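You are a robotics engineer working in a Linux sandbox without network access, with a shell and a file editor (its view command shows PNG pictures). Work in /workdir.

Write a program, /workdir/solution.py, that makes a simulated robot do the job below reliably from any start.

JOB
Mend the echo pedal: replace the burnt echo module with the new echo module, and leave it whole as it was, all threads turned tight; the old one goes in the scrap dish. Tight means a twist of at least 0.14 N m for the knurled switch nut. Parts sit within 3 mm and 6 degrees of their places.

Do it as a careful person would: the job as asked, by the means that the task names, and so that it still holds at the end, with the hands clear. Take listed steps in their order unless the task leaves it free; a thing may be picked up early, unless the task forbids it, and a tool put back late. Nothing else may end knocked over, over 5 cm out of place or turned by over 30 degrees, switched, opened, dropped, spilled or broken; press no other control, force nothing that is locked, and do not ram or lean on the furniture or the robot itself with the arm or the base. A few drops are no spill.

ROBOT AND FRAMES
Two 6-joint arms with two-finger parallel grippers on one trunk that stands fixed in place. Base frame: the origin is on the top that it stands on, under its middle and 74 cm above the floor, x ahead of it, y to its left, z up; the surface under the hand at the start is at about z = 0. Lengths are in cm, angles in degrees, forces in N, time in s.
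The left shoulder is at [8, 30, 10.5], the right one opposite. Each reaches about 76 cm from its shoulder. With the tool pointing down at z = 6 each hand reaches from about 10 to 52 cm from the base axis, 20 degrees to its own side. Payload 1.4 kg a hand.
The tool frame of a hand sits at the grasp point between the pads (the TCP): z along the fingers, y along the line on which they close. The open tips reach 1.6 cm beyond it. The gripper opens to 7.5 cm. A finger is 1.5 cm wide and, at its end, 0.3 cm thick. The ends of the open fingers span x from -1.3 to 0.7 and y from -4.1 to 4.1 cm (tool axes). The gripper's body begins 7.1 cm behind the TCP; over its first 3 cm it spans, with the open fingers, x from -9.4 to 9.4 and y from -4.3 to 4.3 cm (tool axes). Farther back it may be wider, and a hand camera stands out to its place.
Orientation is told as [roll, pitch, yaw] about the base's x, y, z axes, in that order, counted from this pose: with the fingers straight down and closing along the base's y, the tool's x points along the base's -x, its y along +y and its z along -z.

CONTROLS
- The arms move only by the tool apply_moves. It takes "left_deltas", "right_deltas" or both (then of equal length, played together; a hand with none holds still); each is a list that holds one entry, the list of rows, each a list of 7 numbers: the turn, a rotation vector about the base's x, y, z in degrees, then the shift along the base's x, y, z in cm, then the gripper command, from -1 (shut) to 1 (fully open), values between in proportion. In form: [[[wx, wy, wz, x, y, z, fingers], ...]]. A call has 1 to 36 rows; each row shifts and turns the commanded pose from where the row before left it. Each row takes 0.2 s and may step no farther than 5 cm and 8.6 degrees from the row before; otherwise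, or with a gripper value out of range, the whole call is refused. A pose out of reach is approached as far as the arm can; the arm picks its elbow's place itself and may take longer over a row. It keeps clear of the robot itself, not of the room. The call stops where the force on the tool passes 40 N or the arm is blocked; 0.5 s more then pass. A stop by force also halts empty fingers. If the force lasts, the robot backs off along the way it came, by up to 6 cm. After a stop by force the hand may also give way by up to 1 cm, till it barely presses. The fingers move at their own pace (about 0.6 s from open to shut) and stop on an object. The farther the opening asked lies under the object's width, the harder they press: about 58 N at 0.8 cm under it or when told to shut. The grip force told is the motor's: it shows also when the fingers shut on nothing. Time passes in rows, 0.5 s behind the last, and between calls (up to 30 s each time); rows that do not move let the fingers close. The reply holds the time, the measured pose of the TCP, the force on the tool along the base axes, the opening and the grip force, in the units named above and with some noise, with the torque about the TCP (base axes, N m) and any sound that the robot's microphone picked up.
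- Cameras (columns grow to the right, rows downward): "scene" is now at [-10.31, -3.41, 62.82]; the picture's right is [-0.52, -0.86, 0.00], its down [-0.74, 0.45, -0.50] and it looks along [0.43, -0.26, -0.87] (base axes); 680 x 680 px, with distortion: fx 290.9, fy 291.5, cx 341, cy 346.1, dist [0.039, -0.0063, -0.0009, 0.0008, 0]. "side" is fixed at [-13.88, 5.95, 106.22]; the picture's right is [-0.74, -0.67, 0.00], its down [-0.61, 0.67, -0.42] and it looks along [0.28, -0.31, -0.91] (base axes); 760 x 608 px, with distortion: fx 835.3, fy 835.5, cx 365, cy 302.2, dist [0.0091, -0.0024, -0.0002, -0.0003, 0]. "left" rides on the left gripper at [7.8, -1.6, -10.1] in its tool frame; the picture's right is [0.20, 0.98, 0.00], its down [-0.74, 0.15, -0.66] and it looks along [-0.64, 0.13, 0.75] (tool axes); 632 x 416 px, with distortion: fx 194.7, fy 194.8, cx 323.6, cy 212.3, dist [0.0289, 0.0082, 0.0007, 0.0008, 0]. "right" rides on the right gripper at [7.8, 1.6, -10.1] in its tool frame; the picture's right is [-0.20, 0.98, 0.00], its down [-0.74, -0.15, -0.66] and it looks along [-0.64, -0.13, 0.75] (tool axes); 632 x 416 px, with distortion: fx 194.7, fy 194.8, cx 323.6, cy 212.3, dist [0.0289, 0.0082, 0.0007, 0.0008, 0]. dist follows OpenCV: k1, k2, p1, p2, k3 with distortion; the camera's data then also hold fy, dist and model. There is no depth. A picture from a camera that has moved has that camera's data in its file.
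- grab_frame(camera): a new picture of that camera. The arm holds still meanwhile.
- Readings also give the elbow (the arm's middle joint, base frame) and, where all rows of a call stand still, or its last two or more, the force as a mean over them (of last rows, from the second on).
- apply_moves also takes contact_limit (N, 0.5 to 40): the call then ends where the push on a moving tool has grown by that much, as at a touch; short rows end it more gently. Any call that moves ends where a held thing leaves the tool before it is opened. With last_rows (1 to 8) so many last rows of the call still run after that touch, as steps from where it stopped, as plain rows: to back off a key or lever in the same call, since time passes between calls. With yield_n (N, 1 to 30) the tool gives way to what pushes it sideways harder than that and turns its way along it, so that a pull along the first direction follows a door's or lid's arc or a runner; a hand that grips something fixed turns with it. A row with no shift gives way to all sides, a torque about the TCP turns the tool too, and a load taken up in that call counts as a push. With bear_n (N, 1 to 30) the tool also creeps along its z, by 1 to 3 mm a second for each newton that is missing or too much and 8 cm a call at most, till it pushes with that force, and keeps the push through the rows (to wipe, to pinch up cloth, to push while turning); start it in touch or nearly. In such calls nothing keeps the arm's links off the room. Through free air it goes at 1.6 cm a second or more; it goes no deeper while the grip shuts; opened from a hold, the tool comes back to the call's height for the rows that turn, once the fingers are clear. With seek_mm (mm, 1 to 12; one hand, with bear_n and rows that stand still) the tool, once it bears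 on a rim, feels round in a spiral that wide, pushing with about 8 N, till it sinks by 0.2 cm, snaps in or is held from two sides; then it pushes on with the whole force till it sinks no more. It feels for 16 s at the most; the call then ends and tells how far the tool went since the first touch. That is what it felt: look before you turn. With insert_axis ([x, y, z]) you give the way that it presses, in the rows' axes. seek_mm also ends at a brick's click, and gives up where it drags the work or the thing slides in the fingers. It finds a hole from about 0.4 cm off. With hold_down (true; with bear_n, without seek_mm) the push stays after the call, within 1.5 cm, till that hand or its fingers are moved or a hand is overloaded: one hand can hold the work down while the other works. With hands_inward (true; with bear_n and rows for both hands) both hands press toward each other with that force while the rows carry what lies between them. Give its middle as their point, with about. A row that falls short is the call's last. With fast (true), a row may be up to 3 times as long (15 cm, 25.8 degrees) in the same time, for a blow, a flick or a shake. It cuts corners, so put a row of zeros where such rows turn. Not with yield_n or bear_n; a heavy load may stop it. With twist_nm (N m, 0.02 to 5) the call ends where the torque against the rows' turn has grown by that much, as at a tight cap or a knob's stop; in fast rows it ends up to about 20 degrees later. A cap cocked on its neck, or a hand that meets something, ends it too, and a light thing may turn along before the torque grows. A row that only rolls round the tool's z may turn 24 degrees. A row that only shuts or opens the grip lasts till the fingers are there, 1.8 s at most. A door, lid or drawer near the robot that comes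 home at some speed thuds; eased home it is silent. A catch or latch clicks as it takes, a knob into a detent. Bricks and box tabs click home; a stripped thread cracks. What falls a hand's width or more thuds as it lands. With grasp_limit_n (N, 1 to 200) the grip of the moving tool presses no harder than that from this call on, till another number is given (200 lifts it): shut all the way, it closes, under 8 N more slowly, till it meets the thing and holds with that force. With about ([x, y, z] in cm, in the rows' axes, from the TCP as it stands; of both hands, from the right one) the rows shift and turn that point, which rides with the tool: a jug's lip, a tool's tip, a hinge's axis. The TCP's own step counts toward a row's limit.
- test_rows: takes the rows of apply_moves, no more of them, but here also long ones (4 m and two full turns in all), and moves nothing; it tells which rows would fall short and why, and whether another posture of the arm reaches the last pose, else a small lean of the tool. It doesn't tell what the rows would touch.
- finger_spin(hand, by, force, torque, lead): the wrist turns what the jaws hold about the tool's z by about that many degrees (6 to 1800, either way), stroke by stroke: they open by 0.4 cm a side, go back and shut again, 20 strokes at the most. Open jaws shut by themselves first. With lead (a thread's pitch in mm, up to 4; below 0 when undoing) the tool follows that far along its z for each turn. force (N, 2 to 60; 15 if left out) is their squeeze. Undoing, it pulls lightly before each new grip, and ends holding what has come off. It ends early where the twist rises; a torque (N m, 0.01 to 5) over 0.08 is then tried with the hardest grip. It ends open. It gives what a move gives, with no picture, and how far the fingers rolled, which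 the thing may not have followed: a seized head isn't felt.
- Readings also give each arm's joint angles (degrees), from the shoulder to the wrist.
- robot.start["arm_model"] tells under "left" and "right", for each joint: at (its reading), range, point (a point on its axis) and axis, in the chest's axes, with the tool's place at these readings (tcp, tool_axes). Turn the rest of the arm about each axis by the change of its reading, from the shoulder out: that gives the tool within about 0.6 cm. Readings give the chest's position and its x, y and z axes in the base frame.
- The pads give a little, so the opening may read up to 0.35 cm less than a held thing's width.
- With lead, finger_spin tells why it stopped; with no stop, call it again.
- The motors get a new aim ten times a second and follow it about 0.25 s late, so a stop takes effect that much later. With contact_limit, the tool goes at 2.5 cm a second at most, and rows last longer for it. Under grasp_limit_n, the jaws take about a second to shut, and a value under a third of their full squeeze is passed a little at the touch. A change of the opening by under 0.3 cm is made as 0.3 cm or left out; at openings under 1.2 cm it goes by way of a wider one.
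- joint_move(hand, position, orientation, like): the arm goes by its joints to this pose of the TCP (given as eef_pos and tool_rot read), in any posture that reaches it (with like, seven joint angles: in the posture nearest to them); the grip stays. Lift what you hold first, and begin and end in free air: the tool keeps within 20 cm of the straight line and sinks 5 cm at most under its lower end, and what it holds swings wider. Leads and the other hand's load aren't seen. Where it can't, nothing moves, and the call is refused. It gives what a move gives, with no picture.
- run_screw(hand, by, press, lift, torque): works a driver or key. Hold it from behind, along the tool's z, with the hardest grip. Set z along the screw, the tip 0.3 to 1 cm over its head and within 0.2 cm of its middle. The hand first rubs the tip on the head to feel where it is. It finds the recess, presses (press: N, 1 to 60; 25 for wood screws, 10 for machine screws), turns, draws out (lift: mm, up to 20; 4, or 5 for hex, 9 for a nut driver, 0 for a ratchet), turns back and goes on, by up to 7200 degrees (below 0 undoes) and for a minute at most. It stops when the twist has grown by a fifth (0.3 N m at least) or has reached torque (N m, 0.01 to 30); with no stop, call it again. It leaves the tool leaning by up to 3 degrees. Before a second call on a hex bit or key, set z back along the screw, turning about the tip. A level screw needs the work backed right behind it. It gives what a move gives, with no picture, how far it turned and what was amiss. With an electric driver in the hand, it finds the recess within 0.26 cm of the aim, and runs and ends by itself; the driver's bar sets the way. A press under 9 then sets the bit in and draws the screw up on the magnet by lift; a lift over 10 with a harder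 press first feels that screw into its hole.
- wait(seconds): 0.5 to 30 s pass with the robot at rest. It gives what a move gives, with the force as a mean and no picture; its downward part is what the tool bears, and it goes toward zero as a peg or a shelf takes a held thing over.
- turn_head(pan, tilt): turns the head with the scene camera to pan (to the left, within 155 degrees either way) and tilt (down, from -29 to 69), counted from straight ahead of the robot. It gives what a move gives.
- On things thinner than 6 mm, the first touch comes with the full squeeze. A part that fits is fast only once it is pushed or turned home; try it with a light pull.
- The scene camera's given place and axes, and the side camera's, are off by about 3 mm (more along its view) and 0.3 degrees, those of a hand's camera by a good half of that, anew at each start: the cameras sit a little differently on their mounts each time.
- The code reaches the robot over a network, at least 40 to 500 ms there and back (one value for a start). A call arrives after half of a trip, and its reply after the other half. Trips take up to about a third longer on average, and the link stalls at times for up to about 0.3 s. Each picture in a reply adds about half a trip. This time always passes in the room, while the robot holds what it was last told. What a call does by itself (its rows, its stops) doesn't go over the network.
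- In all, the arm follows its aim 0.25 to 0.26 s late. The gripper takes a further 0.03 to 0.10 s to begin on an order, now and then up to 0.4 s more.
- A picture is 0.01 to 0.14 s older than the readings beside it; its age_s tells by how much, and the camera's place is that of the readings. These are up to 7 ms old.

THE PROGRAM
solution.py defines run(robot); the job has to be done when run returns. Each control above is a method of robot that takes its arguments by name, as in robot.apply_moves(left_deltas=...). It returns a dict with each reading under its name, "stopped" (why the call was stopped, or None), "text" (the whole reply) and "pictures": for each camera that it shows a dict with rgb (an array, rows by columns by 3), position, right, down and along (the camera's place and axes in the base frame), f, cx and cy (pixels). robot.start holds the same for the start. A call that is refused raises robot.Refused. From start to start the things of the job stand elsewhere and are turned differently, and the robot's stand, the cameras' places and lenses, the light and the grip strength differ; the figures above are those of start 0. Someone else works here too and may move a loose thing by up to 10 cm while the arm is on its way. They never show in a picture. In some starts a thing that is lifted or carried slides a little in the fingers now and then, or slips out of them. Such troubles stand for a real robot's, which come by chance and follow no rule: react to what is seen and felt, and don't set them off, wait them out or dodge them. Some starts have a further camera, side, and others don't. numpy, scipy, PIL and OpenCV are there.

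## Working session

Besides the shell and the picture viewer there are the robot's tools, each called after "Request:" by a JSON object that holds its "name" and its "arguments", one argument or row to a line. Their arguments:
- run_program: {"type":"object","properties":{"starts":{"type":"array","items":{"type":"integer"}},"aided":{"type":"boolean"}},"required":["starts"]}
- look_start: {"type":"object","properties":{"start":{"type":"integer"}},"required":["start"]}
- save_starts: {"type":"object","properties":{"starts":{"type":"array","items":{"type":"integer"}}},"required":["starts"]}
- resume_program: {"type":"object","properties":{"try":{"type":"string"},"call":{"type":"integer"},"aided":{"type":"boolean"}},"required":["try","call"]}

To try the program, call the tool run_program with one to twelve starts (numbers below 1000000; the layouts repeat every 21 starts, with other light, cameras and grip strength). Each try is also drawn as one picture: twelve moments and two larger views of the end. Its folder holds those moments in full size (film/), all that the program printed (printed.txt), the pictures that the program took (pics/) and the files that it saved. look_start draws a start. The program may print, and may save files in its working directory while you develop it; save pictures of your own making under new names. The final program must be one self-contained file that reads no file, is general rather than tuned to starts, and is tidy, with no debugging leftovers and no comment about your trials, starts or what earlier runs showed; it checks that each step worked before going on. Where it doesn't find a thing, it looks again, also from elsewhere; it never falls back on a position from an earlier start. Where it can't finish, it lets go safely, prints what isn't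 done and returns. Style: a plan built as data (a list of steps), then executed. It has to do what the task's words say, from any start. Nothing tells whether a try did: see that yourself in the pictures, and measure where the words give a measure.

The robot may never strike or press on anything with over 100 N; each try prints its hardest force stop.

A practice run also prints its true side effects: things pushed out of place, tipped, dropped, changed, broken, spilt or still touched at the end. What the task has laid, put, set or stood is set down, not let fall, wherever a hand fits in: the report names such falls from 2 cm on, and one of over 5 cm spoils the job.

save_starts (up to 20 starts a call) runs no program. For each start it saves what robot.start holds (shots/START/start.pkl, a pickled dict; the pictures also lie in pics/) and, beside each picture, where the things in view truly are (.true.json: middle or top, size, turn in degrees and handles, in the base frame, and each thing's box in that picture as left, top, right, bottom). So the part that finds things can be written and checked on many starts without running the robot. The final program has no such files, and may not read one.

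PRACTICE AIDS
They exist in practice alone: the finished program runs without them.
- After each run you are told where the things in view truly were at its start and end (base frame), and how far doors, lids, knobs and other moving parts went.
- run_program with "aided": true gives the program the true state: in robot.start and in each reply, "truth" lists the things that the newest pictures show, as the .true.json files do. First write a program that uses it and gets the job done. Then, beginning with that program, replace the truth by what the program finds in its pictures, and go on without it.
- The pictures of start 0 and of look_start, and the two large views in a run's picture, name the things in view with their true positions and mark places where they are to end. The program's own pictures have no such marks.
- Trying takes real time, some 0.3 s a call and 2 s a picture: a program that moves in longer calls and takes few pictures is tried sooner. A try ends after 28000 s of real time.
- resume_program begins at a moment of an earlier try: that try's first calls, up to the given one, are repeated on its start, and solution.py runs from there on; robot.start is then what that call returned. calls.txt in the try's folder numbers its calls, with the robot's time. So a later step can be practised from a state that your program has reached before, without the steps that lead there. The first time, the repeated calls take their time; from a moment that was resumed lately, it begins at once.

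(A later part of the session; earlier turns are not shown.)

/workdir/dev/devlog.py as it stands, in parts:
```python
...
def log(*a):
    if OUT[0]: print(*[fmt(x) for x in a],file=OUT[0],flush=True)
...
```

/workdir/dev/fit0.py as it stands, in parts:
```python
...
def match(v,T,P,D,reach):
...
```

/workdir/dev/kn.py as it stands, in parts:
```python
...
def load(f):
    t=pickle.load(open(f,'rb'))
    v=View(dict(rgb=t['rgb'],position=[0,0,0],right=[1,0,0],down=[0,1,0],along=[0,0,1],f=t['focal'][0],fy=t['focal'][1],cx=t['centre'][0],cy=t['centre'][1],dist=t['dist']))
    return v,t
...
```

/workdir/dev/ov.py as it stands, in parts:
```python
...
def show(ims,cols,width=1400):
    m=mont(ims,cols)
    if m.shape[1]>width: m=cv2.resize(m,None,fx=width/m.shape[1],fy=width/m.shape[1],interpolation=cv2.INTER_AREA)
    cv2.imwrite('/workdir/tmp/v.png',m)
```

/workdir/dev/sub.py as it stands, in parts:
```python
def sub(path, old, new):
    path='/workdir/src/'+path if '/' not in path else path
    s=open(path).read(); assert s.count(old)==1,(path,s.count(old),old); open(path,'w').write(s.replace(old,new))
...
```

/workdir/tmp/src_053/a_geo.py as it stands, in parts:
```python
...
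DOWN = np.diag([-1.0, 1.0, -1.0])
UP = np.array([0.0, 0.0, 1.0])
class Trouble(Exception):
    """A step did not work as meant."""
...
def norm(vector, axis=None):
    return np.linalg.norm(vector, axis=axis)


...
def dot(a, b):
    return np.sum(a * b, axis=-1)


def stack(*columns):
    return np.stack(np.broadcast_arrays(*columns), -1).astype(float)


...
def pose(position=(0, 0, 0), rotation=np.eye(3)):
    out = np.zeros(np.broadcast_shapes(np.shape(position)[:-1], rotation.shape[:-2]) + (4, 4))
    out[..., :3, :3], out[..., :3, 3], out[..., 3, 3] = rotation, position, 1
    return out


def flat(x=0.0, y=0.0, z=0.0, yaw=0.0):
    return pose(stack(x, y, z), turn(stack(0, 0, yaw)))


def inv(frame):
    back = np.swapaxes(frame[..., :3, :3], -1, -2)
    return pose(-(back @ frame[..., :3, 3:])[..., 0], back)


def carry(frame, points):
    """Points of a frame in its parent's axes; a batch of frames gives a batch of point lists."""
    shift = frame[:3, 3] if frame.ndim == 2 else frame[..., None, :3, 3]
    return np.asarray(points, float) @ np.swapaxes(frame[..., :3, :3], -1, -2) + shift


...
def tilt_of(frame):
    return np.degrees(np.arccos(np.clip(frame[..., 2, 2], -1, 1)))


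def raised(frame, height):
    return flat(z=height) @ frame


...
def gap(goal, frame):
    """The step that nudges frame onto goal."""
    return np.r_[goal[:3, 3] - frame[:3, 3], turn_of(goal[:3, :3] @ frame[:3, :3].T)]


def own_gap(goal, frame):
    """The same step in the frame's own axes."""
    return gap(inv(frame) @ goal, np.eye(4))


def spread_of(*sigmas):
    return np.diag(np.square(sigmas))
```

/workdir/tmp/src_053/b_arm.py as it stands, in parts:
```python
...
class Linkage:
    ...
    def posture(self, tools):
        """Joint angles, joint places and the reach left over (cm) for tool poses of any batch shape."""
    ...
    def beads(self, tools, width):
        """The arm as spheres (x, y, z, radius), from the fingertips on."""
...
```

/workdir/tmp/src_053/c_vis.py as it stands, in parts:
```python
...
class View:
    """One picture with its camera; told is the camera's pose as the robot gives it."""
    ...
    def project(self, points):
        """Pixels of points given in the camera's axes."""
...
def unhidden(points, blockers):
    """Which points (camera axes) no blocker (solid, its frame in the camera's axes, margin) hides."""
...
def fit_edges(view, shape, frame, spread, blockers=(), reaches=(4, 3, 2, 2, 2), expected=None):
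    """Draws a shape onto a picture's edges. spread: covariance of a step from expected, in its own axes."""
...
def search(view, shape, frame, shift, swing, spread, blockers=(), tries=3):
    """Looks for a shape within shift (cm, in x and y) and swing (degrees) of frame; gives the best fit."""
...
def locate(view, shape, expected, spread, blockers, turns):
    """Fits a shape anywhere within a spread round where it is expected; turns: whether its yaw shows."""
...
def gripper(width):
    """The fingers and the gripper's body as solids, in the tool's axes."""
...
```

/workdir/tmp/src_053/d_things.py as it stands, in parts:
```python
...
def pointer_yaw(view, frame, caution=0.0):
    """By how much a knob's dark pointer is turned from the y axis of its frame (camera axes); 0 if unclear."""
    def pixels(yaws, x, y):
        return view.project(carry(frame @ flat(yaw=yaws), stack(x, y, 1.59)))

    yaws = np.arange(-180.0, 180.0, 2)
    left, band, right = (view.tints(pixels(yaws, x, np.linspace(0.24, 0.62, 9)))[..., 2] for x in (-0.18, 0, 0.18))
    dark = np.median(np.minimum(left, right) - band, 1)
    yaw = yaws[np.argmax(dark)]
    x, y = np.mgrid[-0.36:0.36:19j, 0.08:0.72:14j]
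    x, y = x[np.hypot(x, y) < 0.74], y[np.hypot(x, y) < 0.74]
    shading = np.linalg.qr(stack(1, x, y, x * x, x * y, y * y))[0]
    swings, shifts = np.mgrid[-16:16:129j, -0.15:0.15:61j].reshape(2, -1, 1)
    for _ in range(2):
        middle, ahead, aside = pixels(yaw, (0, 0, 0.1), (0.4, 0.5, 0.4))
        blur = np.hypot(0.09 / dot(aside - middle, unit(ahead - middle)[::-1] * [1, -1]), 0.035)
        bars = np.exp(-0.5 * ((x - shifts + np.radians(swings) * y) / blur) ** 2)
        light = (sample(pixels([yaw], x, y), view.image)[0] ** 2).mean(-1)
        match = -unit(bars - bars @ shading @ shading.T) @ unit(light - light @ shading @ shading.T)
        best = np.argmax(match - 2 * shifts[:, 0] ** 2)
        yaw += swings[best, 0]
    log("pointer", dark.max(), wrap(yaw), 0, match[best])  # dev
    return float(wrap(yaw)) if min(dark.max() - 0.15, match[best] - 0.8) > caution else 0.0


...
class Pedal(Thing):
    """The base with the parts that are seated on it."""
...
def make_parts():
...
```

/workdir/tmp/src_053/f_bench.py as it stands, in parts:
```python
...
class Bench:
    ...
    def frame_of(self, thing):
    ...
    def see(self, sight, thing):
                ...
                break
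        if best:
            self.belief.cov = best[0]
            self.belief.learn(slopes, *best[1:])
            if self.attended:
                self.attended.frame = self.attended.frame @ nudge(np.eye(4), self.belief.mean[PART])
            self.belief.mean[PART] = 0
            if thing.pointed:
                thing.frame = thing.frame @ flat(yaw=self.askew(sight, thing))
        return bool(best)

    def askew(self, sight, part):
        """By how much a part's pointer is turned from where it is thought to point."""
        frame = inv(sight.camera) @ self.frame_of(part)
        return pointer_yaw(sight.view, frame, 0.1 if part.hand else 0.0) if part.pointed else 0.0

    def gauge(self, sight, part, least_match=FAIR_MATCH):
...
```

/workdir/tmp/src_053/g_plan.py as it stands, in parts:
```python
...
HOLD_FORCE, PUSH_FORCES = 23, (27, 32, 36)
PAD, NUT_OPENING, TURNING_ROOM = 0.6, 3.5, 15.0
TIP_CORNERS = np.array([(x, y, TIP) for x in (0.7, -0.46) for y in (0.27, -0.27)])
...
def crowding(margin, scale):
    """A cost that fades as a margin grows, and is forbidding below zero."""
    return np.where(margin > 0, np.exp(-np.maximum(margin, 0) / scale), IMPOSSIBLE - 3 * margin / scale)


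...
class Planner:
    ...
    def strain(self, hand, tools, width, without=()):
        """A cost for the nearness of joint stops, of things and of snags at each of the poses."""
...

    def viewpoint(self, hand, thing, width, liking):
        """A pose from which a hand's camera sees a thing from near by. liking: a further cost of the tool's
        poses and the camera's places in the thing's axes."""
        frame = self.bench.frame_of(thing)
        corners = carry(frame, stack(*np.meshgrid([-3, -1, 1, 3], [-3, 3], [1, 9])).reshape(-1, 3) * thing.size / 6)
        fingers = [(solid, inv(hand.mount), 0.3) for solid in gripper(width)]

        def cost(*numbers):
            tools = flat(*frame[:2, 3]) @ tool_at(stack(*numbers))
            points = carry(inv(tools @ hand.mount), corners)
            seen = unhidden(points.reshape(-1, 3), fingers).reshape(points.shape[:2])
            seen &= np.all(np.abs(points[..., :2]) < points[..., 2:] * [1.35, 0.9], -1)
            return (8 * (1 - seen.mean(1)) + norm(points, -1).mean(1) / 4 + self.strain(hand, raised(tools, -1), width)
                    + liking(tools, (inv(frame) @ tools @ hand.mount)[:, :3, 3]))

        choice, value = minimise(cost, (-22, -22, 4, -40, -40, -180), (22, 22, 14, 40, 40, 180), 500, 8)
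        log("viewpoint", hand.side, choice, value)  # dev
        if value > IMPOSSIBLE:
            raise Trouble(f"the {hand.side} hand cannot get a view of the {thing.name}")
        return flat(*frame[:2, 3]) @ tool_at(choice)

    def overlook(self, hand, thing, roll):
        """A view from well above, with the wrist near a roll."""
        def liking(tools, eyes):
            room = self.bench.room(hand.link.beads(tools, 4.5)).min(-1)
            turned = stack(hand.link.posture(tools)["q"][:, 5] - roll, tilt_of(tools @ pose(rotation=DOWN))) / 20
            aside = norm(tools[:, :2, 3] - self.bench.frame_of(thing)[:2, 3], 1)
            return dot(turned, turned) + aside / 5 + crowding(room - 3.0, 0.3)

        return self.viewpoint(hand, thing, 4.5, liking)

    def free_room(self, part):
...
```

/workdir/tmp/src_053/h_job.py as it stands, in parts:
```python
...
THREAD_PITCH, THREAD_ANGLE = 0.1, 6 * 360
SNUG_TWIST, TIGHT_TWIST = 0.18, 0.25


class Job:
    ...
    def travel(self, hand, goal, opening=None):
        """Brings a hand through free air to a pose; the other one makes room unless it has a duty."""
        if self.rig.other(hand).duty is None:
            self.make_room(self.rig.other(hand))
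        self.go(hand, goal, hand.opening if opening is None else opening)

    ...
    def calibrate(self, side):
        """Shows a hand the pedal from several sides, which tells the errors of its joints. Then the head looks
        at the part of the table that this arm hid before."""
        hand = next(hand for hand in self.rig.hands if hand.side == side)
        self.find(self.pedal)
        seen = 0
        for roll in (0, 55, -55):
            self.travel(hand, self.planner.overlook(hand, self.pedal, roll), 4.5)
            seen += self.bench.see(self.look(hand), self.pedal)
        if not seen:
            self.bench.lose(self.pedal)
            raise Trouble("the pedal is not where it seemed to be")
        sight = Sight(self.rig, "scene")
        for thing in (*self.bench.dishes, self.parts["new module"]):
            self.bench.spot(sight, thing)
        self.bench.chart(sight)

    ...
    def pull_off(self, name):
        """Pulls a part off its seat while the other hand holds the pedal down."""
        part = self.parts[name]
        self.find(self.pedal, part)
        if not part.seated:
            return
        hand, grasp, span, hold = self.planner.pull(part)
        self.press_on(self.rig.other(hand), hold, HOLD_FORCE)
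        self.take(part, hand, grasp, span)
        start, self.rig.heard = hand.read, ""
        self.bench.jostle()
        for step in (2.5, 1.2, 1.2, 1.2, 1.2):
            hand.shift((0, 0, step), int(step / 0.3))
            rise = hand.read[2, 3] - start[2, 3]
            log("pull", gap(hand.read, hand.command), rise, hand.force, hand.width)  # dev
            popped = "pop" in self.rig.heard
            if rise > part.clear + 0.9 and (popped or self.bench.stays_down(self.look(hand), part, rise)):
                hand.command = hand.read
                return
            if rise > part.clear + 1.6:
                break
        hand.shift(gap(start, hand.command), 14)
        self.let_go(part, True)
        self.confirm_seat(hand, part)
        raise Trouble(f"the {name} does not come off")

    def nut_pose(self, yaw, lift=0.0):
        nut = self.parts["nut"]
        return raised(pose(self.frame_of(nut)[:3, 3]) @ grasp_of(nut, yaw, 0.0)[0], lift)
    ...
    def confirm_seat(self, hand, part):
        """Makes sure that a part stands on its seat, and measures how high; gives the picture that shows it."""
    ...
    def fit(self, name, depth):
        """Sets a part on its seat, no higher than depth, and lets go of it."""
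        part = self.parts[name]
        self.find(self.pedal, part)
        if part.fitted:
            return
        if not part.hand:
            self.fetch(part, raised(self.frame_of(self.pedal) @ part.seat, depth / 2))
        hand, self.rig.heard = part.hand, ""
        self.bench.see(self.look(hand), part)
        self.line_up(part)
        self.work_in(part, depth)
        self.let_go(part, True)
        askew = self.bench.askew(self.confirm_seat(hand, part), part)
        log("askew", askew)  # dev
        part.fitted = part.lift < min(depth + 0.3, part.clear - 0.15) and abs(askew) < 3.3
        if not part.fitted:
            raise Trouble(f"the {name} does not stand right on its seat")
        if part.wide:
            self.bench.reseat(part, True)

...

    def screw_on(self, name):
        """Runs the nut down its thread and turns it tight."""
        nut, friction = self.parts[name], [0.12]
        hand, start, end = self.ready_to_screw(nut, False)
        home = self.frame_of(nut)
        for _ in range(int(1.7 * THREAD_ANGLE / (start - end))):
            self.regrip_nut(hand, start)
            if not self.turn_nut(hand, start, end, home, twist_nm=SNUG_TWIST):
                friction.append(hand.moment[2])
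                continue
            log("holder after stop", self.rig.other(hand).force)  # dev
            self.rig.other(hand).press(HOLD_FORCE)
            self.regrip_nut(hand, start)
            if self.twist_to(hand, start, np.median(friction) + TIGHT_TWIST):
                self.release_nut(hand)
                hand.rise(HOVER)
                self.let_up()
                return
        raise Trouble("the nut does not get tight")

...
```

```bash
cd /workdir; cat > dev/t_ptr4.py <<'E'
import sys,glob,json,re,pickle; sys.path[:0]=['/workdir/dev','/workdir/src']
import devlog
from d_things import *
from PIL import Image
T={147:((23.1,-24.9,-75),(22.4,-24.4,-72),(-59,-74,-76)),149:((19.8,11.9,-31),(19.9,11.7,-30),(-30,-27,-29)),150:((23.1,-16.6,-70),(23.5,-15.9,-62),(-60,-62,-61)),
152:((23.9,-15.9,-112),(24.1,-16.4,-114),(-114,-116,-115)),154:((13.7,13.1,-94),(13.2,14.3,-108),(-108,-108,-109)),155:((24.3,-7.7,-77),(25.2,-7.7,-75),(-76,-72,-75)),
156:((16.4,13.5,-88),(16.4,12.9,-87),(-88,-88,-87)),157:((15.5,-16.6,-88),(17.9,-15.3,-89),(-89,-91,-89)),158:((17.2,10.7,-65),(16.8,10.4,-69),(-71,-68,-72)),
159:((20.5,-10.8,-134),(19.9,-10.4,-138),(-139,-140,-137)),161:((21.3,-21.4,-77),(21.2,-21.2,-78),(-76,-78,-78)),163:((21.7,16,-122),(22,15.8,-125),(-127,-127,-126))}
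parts=make_parts(); pedal=Pedal(parts); out=[]
for s,(a,b,ks) in T.items():
    fs=sorted([f for f in glob.glob(f'/workdir/runs/053_start{s}/pics/*.png') if re.search('left|right',f)],key=lambda f:int(f.split('/')[-1].split('_')[0]))
    for kind,f in [('cal',f) for f in fs[2:8]]+[('push',f) for f in fs[-3:]]:
        d=json.load(open(f[:-3]+'json')); d['rgb']=np.array(Image.open(f).convert('RGB')); v=View(d)
        p=a if kind=='cal' else b
        side='left' if 'left' in f else 'right'
        sg=-1 if side=='left' else 1
        R=np.array([[-0.2*sg,0.98,0],[-0.74,-0.15*sg,-0.66],[-0.64,-0.13*sg,0.75]]).T
        mount=pose((7.8,1.6*sg,-10.1),Rotation.from_matrix(R).as_matrix())
        bl=[(so,inv(mount),0.12) for so in gripper(4.5 if kind=='cal' else 0)]
        fit=locate(v,pedal.shape,inv(v.told)@flat(p[0],p[1],0,p[2]),spread_of(1.5,1.5,1.0,3,3,4),bl,True)
        if fit.match<0.6: print(f,'no pedal',fit.match); continue
        for k in range(3):
            kn=parts[f'knob {k+1}']; fr=fit.frame@kn.seat
            g=fit_edges(v,kn.shape,fr,spread_of(0.04,0.04,0.3,0.3,0.3,0.3),bl,(3,2,2))
            fr=fr@flat(z=max(own_gap(g.frame,fr)[2],0))
            want=0 if kind=='cal' else ks[k]-b[2]
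            eye=inv(fr)[:3,3]-[0,0,1.55]
            vis=unhidden(carry(fr,stack(*np.meshgrid([-0.4,0,0.4],[0,0.4,0.8]),1.6).reshape(-1,3)),bl).mean()
            c=v.project(carry(fr,(0,0,1.2))).round().astype(int)
            if c.min()<30: continue
            out.append(dict(s=s,f=f,kind=kind,k=k,want=want,dist=norm(eye),ang=np.degrees(np.arccos(eye[2]/norm(eye))),az=np.degrees(np.arctan2(eye[1],eye[0])),vis=vis,rgb=d['rgb'][c[1]-30:c[1]+30,c[0]-30:c[0]+30].copy(),centre=v.centre-c+30,focal=v.focal,distc=v.dist,frame=fr,got=pointer_yaw(v,fr)))
pickle.dump(out,open('/workdir/tmp/ptr4.pkl','wb'))
for kind in('cal','push'):
    o=[x for x in out if x['kind']==kind]
    print(kind,len(o),'unclear',sum(x['got']==0 for x in o),'hidden',sum(x['vis']<1 for x in o))
    for lo,hi in((0,14),(14,16),(16,18),(18,21),(21,40)):
        E=np.array([x['got']-x['want'] for x in o if lo<=x['dist']<hi and x['got']!=0 and x['vis']==1])
        if len(E): print(' dist',lo,hi,len(E),'rms %.2f max %.1f'%(np.sqrt(np.mean(E**2)),np.abs(E).max()))
    for lo,hi in((0,20),(20,30),(30,40),(40,50),(50,90)):
        E=np.array([x['got']-x['want'] for x in o if lo<=x['ang']<hi and x['got']!=0 and x['vis']==1])
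        if len(E): print(' ang',lo,hi,len(E),'rms %.2f max %.1f'%(np.sqrt(np.mean(E**2)),np.abs(E).max()))
    print([(x['s'],x['k'],round(x['vis'],2),round(x['got']-x['want'],1),round(x['dist']),round(x['ang'])) for x in o if x['vis']<1 or x['got']==0 or abs(x['got']-x['want'])>4])
E
export OMP_NUM_THREADS=1 OPENBLAS_NUM_THREADS=1; python dev/t_ptr4.py 2>&1 | grep -v "pointer" | cut -c1-2500
```

```text
/workdir/runs/053_start147/pics/016_left.png no pedal 0.0
/workdir/runs/053_start147/pics/031_left.png no pedal 0.4829667764889946
/workdir/runs/053_start147/pics/034_left.png no pedal 0.539052086419043
/workdir/runs/053_start152/pics/015_left.png no pedal 0.0
/workdir/runs/053_start157/pics/015_left.png no pedal 0.0
/workdir/runs/053_start161/pics/015_left.png no pedal 0.0
cal 193 unclear 50 hidden 26
 dist 0 14 2 rms 0.64 max 0.8
 dist 14 16 25 rms 0.69 max 1.5
 dist 16 18 68 rms 0.95 max 2.2
 dist 18 21 38 rms 1.51 max 4.2
 dist 21 40 4 rms 0.43 max 0.8
 ang 0 20 8 rms 0.39 max 0.8
 ang 20 30 42 rms 0.78 max 2.2
 ang 30 40 63 rms 1.01 max 3.8
 ang 40 50 20 rms 1.44 max 2.5
 ang 50 90 4 rms 2.72 max 4.2
[(147, 2, np.float64(0.22), -0.8, 20, 28), (147, 0, np.float64(1.0), 0.0, 14, 55), (147, 2, np.float64(0.67), 0.0, 19, 66), (147, 2, np.float64(1.0), 0.0, 16, 26), (149, 0, np.float64(1.0), 0.0, 16, 29), (149, 1, np.float64(1.0), 0.0, 16, 26), (149, 2, np.float64(1.0), 0.0, 16, 41), (149, 0, np.float64(0.22), 0.0, 22, 53), (149, 2, np.float64(1.0), 0.0, 18, 43), (150, 0, np.float64(1.0), 0.0, 15, 33), (150, 2, np.float64(1.0), 0.0, 19, 50), (150, 0, np.float64(1.0), 0.0, 15, 26), (150, 2, np.float64(1.0), 0.0, 17, 38), (150, 0, np.float64(1.0), 0.0, 18, 18), (150, 0, np.float64(0.11), 0.0, 21, 44), (150, 1, np.float64(1.0), 0.0, 19, 38), (152, 2, np.float64(1.0), 0.0,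 17, 44), (152, 2, np.float64(1.0), 0.0, 19, 36), (152, 0, np.float64(0.0), 0.0, 20, 42), (152, 1, np.float64(0.89), 5.2, 19, 35), (152, 2, np.float64(1.0), 0.0, 17, 27), (154, 1, np.float64(1.0), 0.0, 16, 19), (154, 0, np.float64(0.0), 0.0, 24, 52), (154, 1, np.float64(0.33), 0.0, 22, 47), (154, 2, np.float64(0.67), 0.0, 20, 40), (154, 2, np.float64(1.0), 0.0, 18, 29), (155, 2, np.float64(0.33), 0.0, 19, 39), (155, 2, np.float64(1.0), 0.0, 18, 30), (155, 0, np.float64(1.0), 0.0, 19, 41), (155, 0, np.float64(1.0), 0.0, 16, 31), (155, 0, np.float64(0.0), 0.0, 22, 46), (155, 1, np.float64(0.33), 0.0, 20, 40), (155, 2, np.float64(0.56), 3.2, 18, 32), (156, 1, np.float64(1.0), 0.0, 16, 24), (156, 0, np.float64(0.0), 0.0, 22, 53), (156, 1, np.float64(0.67), 0.0, 19, 48), (156, 2, np.float64(1.0), 0.0, 17, 42), (156, 0, np.float64(0.0), 0.0, 22, 50), (157, 0, np.float64(1.0), 0.0, 17, 36), (158, 0, np.float64(1.0), 0.0, 16, 24), (158, 1, np.float64(1.0), 0.0, 17, 28), (158, 0, np.float64(1.0), 0.0, 18, 36), (158, 0, np.float64(0.0), 0.0, 23, 49), (158, 1, np.float64(0.22), 0.0, 20, 43), (159, 0, np.float64(1.0), 0.0, 16, 36), (159, 0, np.float64(0.11), 0.0, 20, 42), (159, 0, np.float64(0.0), 0.0, 23, 48), (159, 1, np.float64(0.44), 2.0, 21, 42), (159, 0, np.float64(1.0), 0.0, 20, 38), (161, 1, np.float64(1.0), 0.0, 17, 56), (161, 2, np.float64(1.0), 4.2, 19, 61), (161, 1, np.float64(0.78), 0.8, 17, 31), (163, 2, np.float64(1.0), 0.0, 18, 33), (163, 0, np.float64(0.11), 0.0, 21, 45), (163, 0, np.float64(0.0), 0.0, 23, 59), (163, 1, np.float64(0.0), 0.0, 20, 55), (163, 1, np.float64(0.78), -0.5, 18, 39)]
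push 108 unclear 15 hidden 32
 dist 0 14 5 rms 0.66 max 1.2
 dist 14 16 23 rms 1.03 max 2.2
 dist 16 18 34 rms 1.00 max 2.2
 dist 18 21 10 rms 1.78 max 3.0
 ang 0 20 15 rms 0.74 max 1.2
 ang 20 30 30 rms 1.04 max 2.2
 ang 30 40 22 rms 1.33 max 2.8
 ang 40 50 5 rms 1.56 max 3.0
[(147, 0, np.float64(0.67), 1.2, 21, 42), (147, 1, np.float64(0.67), -1.0, 19, 35), (147, 0, np.float64(0.0), -13.0, 19, 46), (147, 1, np.float64(0.33), 2.0, 17, 40), (147, 2, np.float64(0.67), 1.2, 15, 31), (147, 0, np.float64(0.0), -13.0, 19, 46), (147, 1, np.float64(0.33), 2.0, 17, 39), (147, 2, np.float64(0.78), -1.0, 16, 31), (149, 2, np.float64(0.89), -0.2, 15, 32), (149, 0, np.float64(1.0), 0.0, 14, 22), (150, 0, np.float64(0.67), -4.5, 19, 44), (150, 1, np.float64(0.67), -1.2, 17, 37), (150, 2, np.float64(0.67), -1.0, 15, 29), (150, 0, np.float64(0.67), -5.5, 19, 43), (150, 1, np.float64(0.67), -2.5, 17, 36), (150, 2, np.float64(0.78), -2.8, 16, 28), (152, 0, np.float64(1.0), 0.0, 19, 37), (152, 2, np.float64(0.56), 1.8, 15, 32), (152, 2, np.float64(0.78), -0.2, 16, 30), (154, 2, np.float64(0.56), -2.0, 16, 32), (154, 2, np.float64(0.78), 1.0, 16, 29), (155, 2, np.float64(0.89), 0.0, 16, 29), (156, 1, np.float64(1.0), 1.0, 17, 26), (156, 2, np.float64(0.56), -1.0, 16, 31), (156, 0, np.float64(1.0), 1.0, 16, 29), (156, 2, np.float64(0.33), -1.5, 16, 31), (157, 2, np.float64(0.56), -0.5, 16, 32), (157, 2, np.float64(0.56), 0.8, 16, 31), (158, 2, np.float64(0.78), 0.5, 15, 31), (158, 2, np.float64(0.89), -1.2, 16, 30), (159, 2, np.float64(0.67), -0.8, 15, 31), (159, 2, np.float64(0.67), -2.2, 15, 30), (161, 2, np.float64(0.44), 0.0, 15, 31), (161, 2, np.float64(0.78), 0.0, 16, 31), (163, 2, np.float64(0.56), 1.0, 15, 32), (163, 2, np.float64(0.33), 1.0, 16, 31)]
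```

```bash
cd /workdir; python - <<'E'
import glob,re
for run in sorted(glob.glob('runs/051_*')+glob.glob('runs/04[6-9]_*')+glob.glob('runs/050_*')):
    try: L=open(run+'/out.txt').read().splitlines()
    except: continue
    o=[]
    for l in L:
        m=re.match(r'(\d+)\s+TRUTH seat knob (\d) believed \[(.*?)\] true \[(.*?)\] tilt (\d+)',l)
        if m: o.append(f"{m[2]}:{float(m[4].split()[-1]):.0f}/{float(m[4].split()[2]):.2f}")
    print(run[5:],' '.join(o))
E
cat dev/devlog.py | head -80
```

```text
046_start105 3:0/0.00 1:-2/0.10 1:-1/0.00 2:-1/0.10 2:-1/0.00 3:2/0.10 3:1/0.00
046_start107 1:4/0.10 1:1/0.10 1:1/0.00 2:1/0.10 2:1/0.00 3:1/0.10 3:1/0.00
046_start115 
046_start116 1:2/0.10 1:2/0.00 2:-3/0.10 2:-3/0.00 3:2/0.10 3:2/0.00
047_start105 
048_start105 
049_start115 
050_start115 
051_start115 1:0/0.10 1:1/0.00 2:-6/0.10 2:-7/0.10 2:-2/0.10 2:-1/0.00 3:4/0.10 3:-2/0.10 3:-2/0.00
051_start127 1:4/0.10 1:-1/0.10 1:-1/0.00 2:0/0.10 2:0/0.00 3:0/0.10 3:-1/0.00
051_start130 1:-1/0.10 1:-1/0.00 2:-2/0.10 2:-2/0.00 3:-1/0.10 3:-1/0.00
051_start132 1:0/0.10 1:0/0.00 2:2/0.10 2:2/0.00 3:1/0.10 3:2/0.00
051_start136 1:-2/0.10 1:-3/0.00 2:-1/0.10 2:-1/0.00 3:2/0.10 3:2/0.00
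051_start139 1:-2/0.10 1:-1/0.00 2:1/0.10 2:1/0.00 3:0/0.10 3:0/0.00
051_start141 1:-1/0.10 1:-1/0.00 2:1/0.10 2:1/0.00 3:-1/0.10 3:-1/0.00
051_start143 1:0/0.10 1:0/0.00 2:5/0.10 2:0/0.10 2:-1/0.00 3:-1/0.10 3:-1/0.00
051_start145 1:1/0.10 1:1/0.00 2:-2/0.10 2:-3/0.00 3:0/0.10 3:0/0.00
051_start146 1:-2/0.10 1:-1/0.00 2:-1/0.10 2:-1/0.00 3:-1/0.10 3:0/0.00
import builtins, numpy as np, sys
np.set_printoptions(precision=2,suppress=True,linewidth=250)
OUT=[None]
def fmt(a):
    if isinstance(a,(float,np.floating)): return f'{a:.2f}'
    if isinstance(a,np.ndarray): return '['+' '.join(fmt(x) for x in a)+']'
    if isinstance(a,(list,tuple)): return '('+' '.join(fmt(x) for x in a)+')'
    return str(a)
def log(*a):
    if OUT[0]: print(*[fmt(x) for x in a],file=OUT[0],flush=True)
builtins.log=log; builtins.trace=lambda *a:None; builtins.fmt=fmt
sys.path.insert(0,'/workdir/src')
```

```bash
cd /workdir; python - <<'E'
import sys; sys.path.insert(0,'dev')
from sub import *
sub('src/d_things.py','''(camera axes); 0 if unclear."""''','''(camera axes); None if unclear."""''')
sub('src/d_things.py','''> caution else 0.0''','''> caution else None''')
sub('src/f_bench.py','''flat(yaw=self.askew(sight, thing))''','''flat(yaw=self.askew(sight, thing) or 0.0)''')
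sub('src/f_bench.py','''    def askew(self, sight, part):
        """By how much a part's pointer is turned from where it is thought to point."""
        frame = inv(sight.camera) @ self.frame_of(part)
        return pointer_yaw(sight.view, frame, 0.1 if part.hand else 0.0) if part.pointed else 0.0
''','''    def askew(self, sight, knob):
        """By how much a knob's pointer is turned from where it is thought to point; None if it does not show."""
        return pointer_yaw(sight.view, inv(sight.camera) @ self.frame_of(knob), 0.1 if knob.hand else 0.0)
''')
sub('src/g_plan.py','''        def liking(tools, eyes):
            room = self.bench.room(hand.link.beads(tools, 4.5)).min(-1)
            turned = stack(hand.link.posture(tools)["q"][:, 5] - roll, tilt_of(tools @ pose(rotation=DOWN))) / 20
            aside = norm(tools[:, :2, 3] - self.bench.frame_of(thing)[:2, 3], 1)
            return dot(turned, turned) + aside / 5 + crowding(room - 3.0, 0.3)

        return self.viewpoint(hand, thing, 4.5, liking)
''','''        def liking(tools, _):
            turned = stack(hand.link.posture(tools)["q"][:, 5] - roll, tilt_of(tools @ pose(rotation=DOWN))) / 20
            return dot(turned, turned) + norm(tools[:, :2, 3] - self.bench.frame_of(thing)[:2, 3], 1) / 5

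        return self.viewpoint(hand, thing, 3.0, liking)

    def top_view(self, hand, thing):
        """A view from straight above."""
        return self.viewpoint(hand, thing, 2.0, lambda _, eyes: (norm(eyes[:, :2], 1) / 4) ** 2)
''')
sub('src/g_plan.py','''    def viewpoint(self, hand, thing, width, liking):
        """A pose from which a hand's camera sees a thing from near by. liking: a further cost of the tool's
        poses and the camera's places in the thing's axes."""''','''    def viewpoint(self, hand, thing, clearance, liking):
        """A pose, with a clearance all round, from which a hand's camera sees a thing from near by.
        liking: a further cost of the tool's poses and the camera's places in the thing's axes."""''')
sub('src/g_plan.py','''for solid in gripper(width)]

        def cost(*numbers):''','''for solid in gripper(VIEW_OPENING)]

        def cost(*numbers):''')
sub('src/g_plan.py','''            return (8 * (1 - seen.mean(1)) + norm(points, -1).mean(1) / 4 + self.strain(hand, raised(tools, -1), width)
                    + liking(tools, (inv(frame) @ tools @ hand.mount)[:, :3, 3]))
''','''            room = self.bench.room(hand.link.beads(tools, VIEW_OPENING)).min(-1)
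            return (8 * (1 - seen.mean(1)) + norm(points, -1).mean(1) / 4 + crowding(room - clearance, 0.3)
                    + self.strain(hand, raised(tools, -1), VIEW_OPENING)
                    + liking(tools, (inv(frame) @ tools @ hand.mount)[:, :3, 3]))
''')
sub('src/g_plan.py','''PAD, NUT_OPENING, TURNING_ROOM = 0.6, 3.5, 15.0''','''PAD, TURNING_ROOM = 0.6, 15.0
NUT_OPENING, VIEW_OPENING = 3.5, 4.5''')
sub('src/h_job.py','''self.planner.overlook(hand, self.pedal, roll), 4.5)''','''self.planner.overlook(hand, self.pedal, roll), VIEW_OPENING)''')
sub('src/h_job.py','''        askew = self.bench.askew(self.confirm_seat(hand, part), part)
        log("askew", askew)  # dev
        part.fitted = part.lift < min(depth + 0.3, part.clear - 0.15) and abs(askew) < 3.3
        if not part.fitted:
            raise Trouble(f"the {name} does not stand right on its seat")
''','''        self.confirm_seat(hand, part)
        part.fitted = part.lift < min(depth + 0.3, part.clear - 0.15)
        if not part.fitted:
            raise Trouble(f"the {name} stands too high on its seat")
''')
sub('src/h_job.py','''    def screw_on(self, name):''','''    def check_pointer(self, name):
        """Makes sure, by the first view from above that shows its pointer, that a knob is set as it was."""
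        knob = self.parts[name]
        hand = min(self.rig.hands, key=lambda hand: norm(gap(hand.tool, self.frame_of(knob))[:3]))
        for _ in range(3):
            self.travel(hand, self.planner.top_view(hand, knob), VIEW_OPENING)
            askew = self.bench.askew(self.confirm_seat(hand, knob), knob)
            log("askew", askew)  # dev
            if askew is None:
                hand.snags.append(hand.tool)
            elif abs(askew) < POINTER_SLACK:
                return
            else:
                knob.fitted = False
                raise Trouble(f"the {name} is turned by {askew:.0f} degrees")
        print(f"The pointer of the {name} cannot be made out.")

    def screw_on(self, name):''')
sub('src/h_job.py','''SNUG_TWIST, TIGHT_TWIST = 0.18, 0.25''','''SNUG_TWIST, TIGHT_TWIST = 0.18, 0.25
POINTER_SLACK = 4.0''')
for k in '123':
    sub('src/i_run.py',f'''[("plug_in", "knob {k}", 0.45)]''',f'''[("plug_in", "knob {k}", 0.45), ("check_pointer", "knob {k}")]''')
E
grep -n "askew\|pointer_yaw\|confirm_seat" src/*.py dev/t_dry.py dev/t_fault.py dev/devrun.py; cat dev/stub.sh; cat dev/t_dry.py
```

```text
src/d_things.py:40:def pointer_yaw(view, frame, caution=0.0):
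src/f_bench.py:261:                thing.frame = thing.frame @ flat(yaw=self.askew(sight, thing) or 0.0)
src/f_bench.py:264:    def askew(self, sight, knob):
src/f_bench.py:266:        return pointer_yaw(sight.view, inv(sight.camera) @ self.frame_of(knob), 0.1 if knob.hand else 0.0)
src/h_job.py:323:        self.confirm_seat(hand, part)
src/h_job.py:336:        self.confirm_seat(hand, nut)
src/h_job.py:422:    def confirm_seat(self, hand, part):
src/h_job.py:483:        self.confirm_seat(hand, part)
src/h_job.py:502:            self.confirm_seat(hand, part)
src/h_job.py:514:            askew = self.bench.askew(self.confirm_seat(hand, knob), knob)
src/h_job.py:515:            log("askew", askew)  # dev
src/h_job.py:516:            if askew is None:
src/h_job.py:518:            elif abs(askew) < POINTER_SLACK:
src/h_job.py:522:                raise Trouble(f"the {name} is turned by {askew:.0f} degrees")
dev/t_dry.py:46:    Bench.see=lambda *a:True; Bench.askew=lambda *a:0.0; Bench.stays_down=lambda *a:True; Bench.spot_on_seat=lambda *a:False
dev/t_fault.py:35:        Bench.askew=lambda *a: 5.0*(random.random()<0.1*P)
#!/bin/bash
# stub.sh [resume-state] [extra args]
cat > /workdir/solution.py <<F
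import sys; sys.path.insert(0,'/workdir/dev')
import devrun
import i_run as M
def run(robot): devrun.play(robot,M,None,${1:-None}${2:+,$2})
F
cd /workdir; python -c "import solution"
"""Kinematic dry run of the plan from a saved post-calibration state, with vision and contact faked."""
import sys,pickle,os,time,builtins; sys.path[:0]=['/workdir/dev','/workdir/src']
os.environ['OMP_NUM_THREADS']=os.environ['OPENBLAS_NUM_THREADS']='1'
import devrun, numpy as np, i_run as M, f_bench, e_rig, h_job
from i_run import *
T=pickle.load(open('/workdir/tmp/truth.pkl','rb'))
class R:
    class Refused(Exception): pass
    def __init__(s,start): s.start=start; s.job=None; s.contact={}; s.width={}; s.cmd={}; s.strokes=0; s.rows=0
    def reply(s,stopped=None):
        r=dict(stopped=stopped,text='heard pop snap',t=s.rows*0.2)
        for h in s.job.rig.hands:
            c=s.cmd[h.side]; k=s.contact.get(h.side)
            if k is not None and c[2,3]>k[2,3]+0.05: s.contact[h.side]=k=None
            p=c if k is None else k
            if stopped: s.cmd[h.side]=p
            r[h.side+'_eef_pos']=p[:3,3]; r[h.side+'_tool_rot']=Rotation.from_matrix(p[:3,:3]@DOWN).as_euler('xyz',degrees=True)
            r[h.side+'_width']=s.width[h.side]; r[h.side+'_force']=[0,0,25]; r[h.side+'_moment']=[0,0,0.5 if s.strokes>3 else 0.1]
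        return r
    def apply_moves(s,twist_nm=None,**k):
        for h in('left','right'):
            for row in k.get(h+'_deltas',[[]])[0]:
                assert norm(row[:3])<=8.6 and norm(row[3:6])<=5,row
                s.cmd[h]=nudge(s.cmd[h],np.r_[row[3:6],row[:3]]); s.rows+=1
                w=(row[6]+1)*3.75
                if w>0.01 or not s.held.get(h): s.width[h]=w; s.held[h]=False
        if twist_nm:
            s.strokes+=1
            if s.strokes>3: return s.reply('torque')
        return s.reply()
Job.glance=lambda self:None
def dry(run,n,seed=0):
    f=f'/workdir/runs/{run.replace("_","_start")}/state{n}.pkl'; st=pickle.load(open(f,'rb')); r=R(st['start']); r.held={}
    d=f'/workdir/tmp/dry/{run}'; os.makedirs(d,exist_ok=True); os.chdir(d)
    import g_plan; g_plan.CHANCE.bit_generator.state=np.random.default_rng(seed).bit_generator.state
    job,k=devrun.setup(r,M,f); r.job=job; b=job.bench
    for h,dd in zip(job.rig.hands,st['hands']):
        h.__dict__.update(dd); h.sent=h.command=h.read; r.cmd[h.side]=h.read; r.width[h.side]=h.width
    b.belief.mean,b.belief.cov=st['mean'],st['cov']
    e_rig.Belief.drift=lambda *a:None
    last={}
    tt=T[int(run.split('_')[1])%21]; tt=[x[0] if isinstance(x,list) else x for x in (tt.values() if isinstance(tt,dict) else tt)]
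    m=[x for x in tt if x['name']=='new echo module'][0]; last['new module']=flat(*m['centre'][:2],0.4,m['yaw'])
    def sinit(s,rig,name,picture=None): s.hand=next((h for h in rig.hands if h.side==name),None)
    Sight.__init__=sinit
    Bench.see=lambda *a:True; Bench.askew=lambda *a:0.0; Bench.stays_down=lambda *a:True; Bench.spot_on_seat=lambda *a:False
    def gauge(s,sight,part,*a): s.reseat(part,True,0.0); return True
    Bench.gauge=gauge
    if not hasattr(Bench,'lose0'): Bench.lose0=Bench.lose
    def lose(s,t):
        if s.frame_of(t) is not None: last[t.name]=s.frame_of(t)
        s.lose0(t)
    Bench.lose=lose; Bench.spot=lambda s,sight,t: s.put(t,last[t.name])
    def touch(h,depth):
        if depth==0: depth=job.off_seat(h.part)[2]-(0.6 if h.part.name=='nut' else 0.1)
        h.shift((0,0,-depth),3); r.contact[h.side]=h.read; h.shift((0,0,-0.6),2); return True
    Hand.touch_down=touch
    def shut(s,hand,part,span): r.held[hand.side]=True; r.width[hand.side]=span-0.12; hand.grip(0.0)
    Job.shut=shut
    out=[]; t0=time.process_time()
    for k,step in list(enumerate(M.PLAN))[3:]:
        builtins.save(k); builtins.log('==',*[x for a in step[1] for x in a])
        if not M.carry_out(job,step[1]): out.append(f'GAVE UP {step[0]}'); break
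    txt=open('out.txt').read().split('\n')
    print(run,'cpu',round(time.process_time()-t0),'calls',job.rig.robot.n,out,flush=True)
    cur=''
    for l in txt:
        if ' == ' in l: cur=l.split('==')[1]
        if 'TROUBLE' in l: print('    ',cur,'|',l[:120],flush=True)
STATES={0:('038_0',27),1:('038_1',19),2:('039_23',19),3:('038_3',27),4:('039_25',20),5:('038_5',27),6:('039_27',19),7:('038_7',22),8:('039_29',19),9:('038_9',19),10:('039_10',27),11:('039_11',20),12:('039_12',19),13:('041_13',21),14:('041_14',22),15:('041_15',22),16:('041_16',22),17:('041_17',29),18:('041_18',21),19:('041_19',24),20:('041_20',21)}
if __name__=='__main__':
    import contextlib,io
    for a in sys.argv[1:]: dry(*STATES[int(a)],int(os.environ.get('SEED',0)))
```

```bash
cd /workdir; export OMP_NUM_THREADS=1 OPENBLAS_NUM_THREADS=1; (python dev/t_dry.py 0 1 2 3 4 5 6 7 8 9 10 > tmp/dryA.txt 2>&1 &) ; python dev/t_dry.py 11 12 13 14 15 16 17 18 19 20 > tmp/dryB.txt 2>&1; sleep 20; cat tmp/dryA.txt tmp/dryB.txt
```

```text
Still running in the background as job /tmp/bash_jobs.1000/eb55c52b39ca (pid 16882).
```

```bash
cd /workdir; sleep 60; cat tmp/dryA.txt tmp/dryB.txt; grep -h "viewpoint" tmp/dry/*/out.txt | cut -c1-100 | head -70; cat dev/sum.sh
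```

```text
038_0 cpu 66 calls 458 []
038_1 cpu 85 calls 508 []
039_23 cpu 83 calls 508 []
038_3 cpu 85 calls 472 []
039_25 cpu 68 calls 456 []
038_5 cpu 69 calls 476 []
039_27 cpu 73 calls 459 []
pull_off: no free way for the left hand
038_7 cpu 87 calls 517 []
      pull_off knob 3 park knob 3 | 30 TROUBLE pull_off no free way for the left hand
039_29 cpu 75 calls 467 []
038_9 cpu 82 calls 489 []
039_10 cpu 78 calls 523 []
039_11 cpu 76 calls 467 []
039_12 cpu 91 calls 474 []
041_13 cpu 75 calls 458 []
041_14 cpu 75 calls 455 []
041_15 cpu 70 calls 460 []
041_16 cpu 76 calls 502 []
041_17 cpu 90 calls 534 []
041_18 cpu 80 calls 453 []
041_19 cpu 79 calls 481 []
pull_off: no free way for the right hand
041_20 cpu 72 calls 478 []
      pull_off knob 1 park knob 1 | 88 TROUBLE pull_off no free way for the right hand
400 viewpoint right [-1.65 8.37 5.53 18.11 29.58 73.82] 2.40
427 viewpoint right [7.09 1.97 5.40 -8.67 -17.87 52.44] 2.88
455 viewpoint right [3.58 8.09 9.13 11.12 -31.03 116.67] 3.28
451 viewpoint right [9.36 -0.35 6.33 30.51 -31.91 -29.25] 2.38
478 viewpoint right [8.41 -2.39 5.22 -4.24 -35.69 -23.08] 2.64
505 viewpoint right [9.60 0.65 5.84 32.23 -28.84 -24.72] 2.43
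415 viewpoint right [-2.99 6.36 5.80 1.72 8.37 116.14] 2.77
442 viewpoint right [2.14 -6.71 8.44 -0.11 -9.60 -73.92] 3.46
469 viewpoint right [7.56 -4.86 10.97 11.82 -37.22 -59.73] 3.52
418 viewpoint right [3.12 8.06 5.84 7.68 -30.95 121.07] 2.50
445 viewpoint right [7.75 5.20 8.77 -11.60 -40.00 87.16] 2.93
473 viewpoint right [-8.10 -1.51 5.22 -25.07 8.84 170.20] 2.88
460 viewpoint left [8.92 -0.62 5.64 -29.05 -21.34 25.31] 2.43
487 viewpoint left [7.06 0.44 4.44 1.68 0.06 -11.94] 2.45
514 viewpoint left [7.20 0.64 4.66 4.56 -0.40 -14.80] 2.47
431 viewpoint left [9.14 1.99 5.62 30.70 -20.37 -39.87] 2.43
459 viewpoint left [7.35 1.21 5.29 5.94 -16.07 -8.68] 2.77
486 viewpoint left [9.26 -2.23 7.16 -39.02 -21.58 17.31] 2.50
465 viewpoint right [-0.83 9.19 6.68 31.23 34.03 62.54] 2.31
492 viewpoint right [0.19 9.16 7.11 31.31 27.38 56.89] 2.61
520 viewpoint right [5.63 6.21 8.26 27.96 2.52 23.29] 3.10
410 viewpoint left [9.11 -0.45 5.78 -31.41 -23.77 24.23] 2.39
437 viewpoint left [8.95 -2.22 5.88 -37.45 -26.21 10.85] 2.24
464 viewpoint left [8.14 -1.02 6.47 -21.45 -7.86 9.86] 2.73
417 viewpoint right [2.88 6.32 6.20 -0.32 -7.92 85.30] 2.93
444 viewpoint right [6.17 -4.59 5.97 14.96 -28.52 -54.27] 2.78
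471 viewpoint right [7.88 -3.40 5.49 13.96 -27.98 -47.07] 2.43
451 viewpoint left [2.95 6.76 5.27 4.13 5.67 44.75] 2.68
478 viewpoint left [-2.14 -7.60 6.59 -6.32 18.99 -89.80] 2.91
505 viewpoint left [3.79 6.58 6.91 -7.28 -13.52 66.45] 3.06
399 viewpoint right [8.52 2.70 6.63 36.52 -21.97 -13.98] 2.43
426 viewpoint right [8.84 0.23 9.72 -36.48 -32.82 62.90] 3.12
453 viewpoint right [6.43 4.88 5.34 28.93 -26.30 30.54] 2.54
402 viewpoint left [-8.14 2.68 7.35 -29.98 37.84 92.00] 3.20
429 viewpoint left [-3.98 -6.51 8.89 -13.52 -12.05 -155.10] 3.52
456 viewpoint left [5.50 -7.61 6.82 -5.73 -33.30 -107.18] 2.82
407 viewpoint left [-6.15 -4.46 4.77 -14.13 11.43 -165.80] 2.72
434 viewpoint left [-6.57 -4.92 4.91 -11.63 30.90 -138.45] 2.82
464 viewpoint right [7.15 -5.46 8.91 10.76 -34.43 -61.38] 3.19
401 viewpoint right [6.81 6.33 5.79 4.09 -39.71 91.86] 2.30
428 viewpoint right [8.84 2.82 5.34 27.38 -28.37 -0.93] 2.33
455 viewpoint right [7.82 2.48 6.62 21.51 -2.72 1.98] 2.82
397 viewpoint right [-0.37 7.69 5.17 10.96 21.30 76.46] 2.57
424 viewpoint right [8.56 4.33 7.18 -12.56 -39.76 83.46] 2.63
452 viewpoint right [8.57 -2.34 7.21 17.27 -26.47 -43.07] 2.84
401 viewpoint right [9.37 2.46 6.68 37.54 -24.20 -18.77] 2.42
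430 viewpoint right [2.12 8.47 6.57 30.92 15.91 50.12] 2.66
457 viewpoint right [6.25 3.88 4.58 8.90 -12.04 37.44] 2.67
445 viewpoint left [4.66 6.45 5.75 -7.95 -30.07 76.02] 2.73
472 viewpoint left [7.70 5.34 8.92 -11.20 -39.77 63.85] 3.07
499 viewpoint left [6.66 -6.19 8.90 6.80 -37.36 -94.70] 3.07
477 viewpoint right [7.20 -3.06 5.18 9.56 -20.22 -34.05] 2.49
504 viewpoint right [9.35 1.40 5.69 31.79 -26.56 -19.68] 2.19
531 viewpoint right [9.43 -0.05 6.97 26.32 -26.04 -28.91] 2.56
396 viewpoint right [-0.74 8.36 5.26 26.05 -13.64 133.35] 2.61
423 viewpoint right [3.76 8.12 5.14 38.66 2.31 49.28] 2.41
450 viewpoint right [7.08 -3.52 5.43 -3.31 -26.61 -29.82] 2.72
424 viewpoint left [5.02 5.45 6.08 -12.23 -30.12 65.61] 2.89
451 viewpoint left [6.60 -6.06 9.11 5.02 -38.73 -94.17] 3.15
478 viewpoint left [-2.47 -8.80 9.48 -38.90 -22.59 -160.62] 3.04
421 viewpoint right [3.88 8.15 6.13 32.57 11.65 40.79] 2.40
448 viewpoint right [7.65 1.26 6.22 -12.75 -7.22 39.75] 2.79
475 viewpoint right [7.84 2.98 5.34 -11.29 -24.65 63.41] 2.49
#!/bin/bash
# sum.sh RUN : troubles and short rows per start
for d in /workdir/runs/$1_start*; do echo "## ${d##*/} short rows: $(grep -c 'out of reach' $d/out.txt)"; grep -E "TROUBLE|Traceback|left the tool" $d/out.txt | cut -c1-${2:-140} | head -${3:-8}; done
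```

```bash
cd /workdir; python - <<'E'
import sys; sys.path.insert(0,'dev')
from sub import *
sub('src/g_plan.py','''        """A view from straight above."""
        return self.viewpoint(hand, thing, 2.0, lambda _, eyes: (norm(eyes[:, :2], 1) / 4) ** 2)
''','''        """A view from straight above."""
        def liking(tools, eyes):
            return norm((eyes - 15 * UP) / [4, 4, 2], 1) ** 2 + (tilt_of(tools @ pose(rotation=DOWN)) / 20) ** 2

        return self.viewpoint(hand, thing, 2.0, liking)
''')
E
export OMP_NUM_THREADS=1 OPENBLAS_NUM_THREADS=1; rm -rf tmp/dry/*; (python dev/t_dry.py 0 7 10 > tmp/dryA.txt 2>&1 &) ; python dev/t_dry.py 13 17 20 > tmp/dryB.txt 2>&1; sleep 15; cat tmp/dryA.txt tmp/dryB.txt;  grep -h "viewpoint" tmp/dry/*/out.txt | cut -c1-100; bash dev/stub.sh
```

```text
038_0 cpu 62 calls 457 []
pull_off: no free way for the left hand
038_7 cpu 78 calls 517 []
      pull_off knob 3 park knob 3 | 30 TROUBLE pull_off no free way for the left hand
039_10 cpu 66 calls 523 []
041_13 cpu 71 calls 458 []
041_17 cpu 80 calls 534 []
pull_off: no free way for the right hand
041_20 cpu 62 calls 478 []
      pull_off knob 1 park knob 1 | 88 TROUBLE pull_off no free way for the right hand
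400 viewpoint right [-1.27 6.99 8.12 -2.06 -0.75 113.28] 3.45
427 viewpoint right [1.72 6.59 8.55 -0.72 0.57 82.79] 3.56
455 viewpoint right [2.25 -6.57 9.17 -2.08 2.12 -58.48] 3.71
460 viewpoint left [7.16 0.51 8.28 -0.77 1.80 -8.13] 3.50
487 viewpoint left [5.50 -4.28 8.57 -4.22 3.01 -42.32] 3.58
514 viewpoint left [6.70 -2.75 8.85 -7.31 1.95 -22.62] 3.64
465 viewpoint right [6.87 1.44 8.12 2.68 1.08 19.35] 3.53
492 viewpoint right [6.46 2.52 8.24 1.27 1.81 29.71] 3.53
520 viewpoint right [5.24 -4.44 8.52 4.08 -3.69 -39.06] 3.67
401 viewpoint right [5.05 -5.27 8.07 3.20 0.63 -37.75] 3.48
428 viewpoint right [6.60 -2.89 7.91 -3.21 3.93 -6.15] 3.60
455 viewpoint right [7.29 -1.86 7.82 1.65 2.11 -4.64] 3.47
477 viewpoint right [-3.30 6.36 8.34 0.71 -3.03 132.17] 3.55
504 viewpoint right [3.76 -6.17 8.10 3.24 -1.49 -53.16] 3.50
531 viewpoint right [4.92 -5.41 8.10 3.34 -0.05 -40.07] 3.50
421 viewpoint right [1.94 6.93 7.99 -2.39 0.03 86.69] 3.50
448 viewpoint right [7.18 0.32 8.09 1.86 2.27 11.60] 3.51
475 viewpoint right [4.65 5.43 8.17 -4.30 -1.97 68.16] 3.55
```

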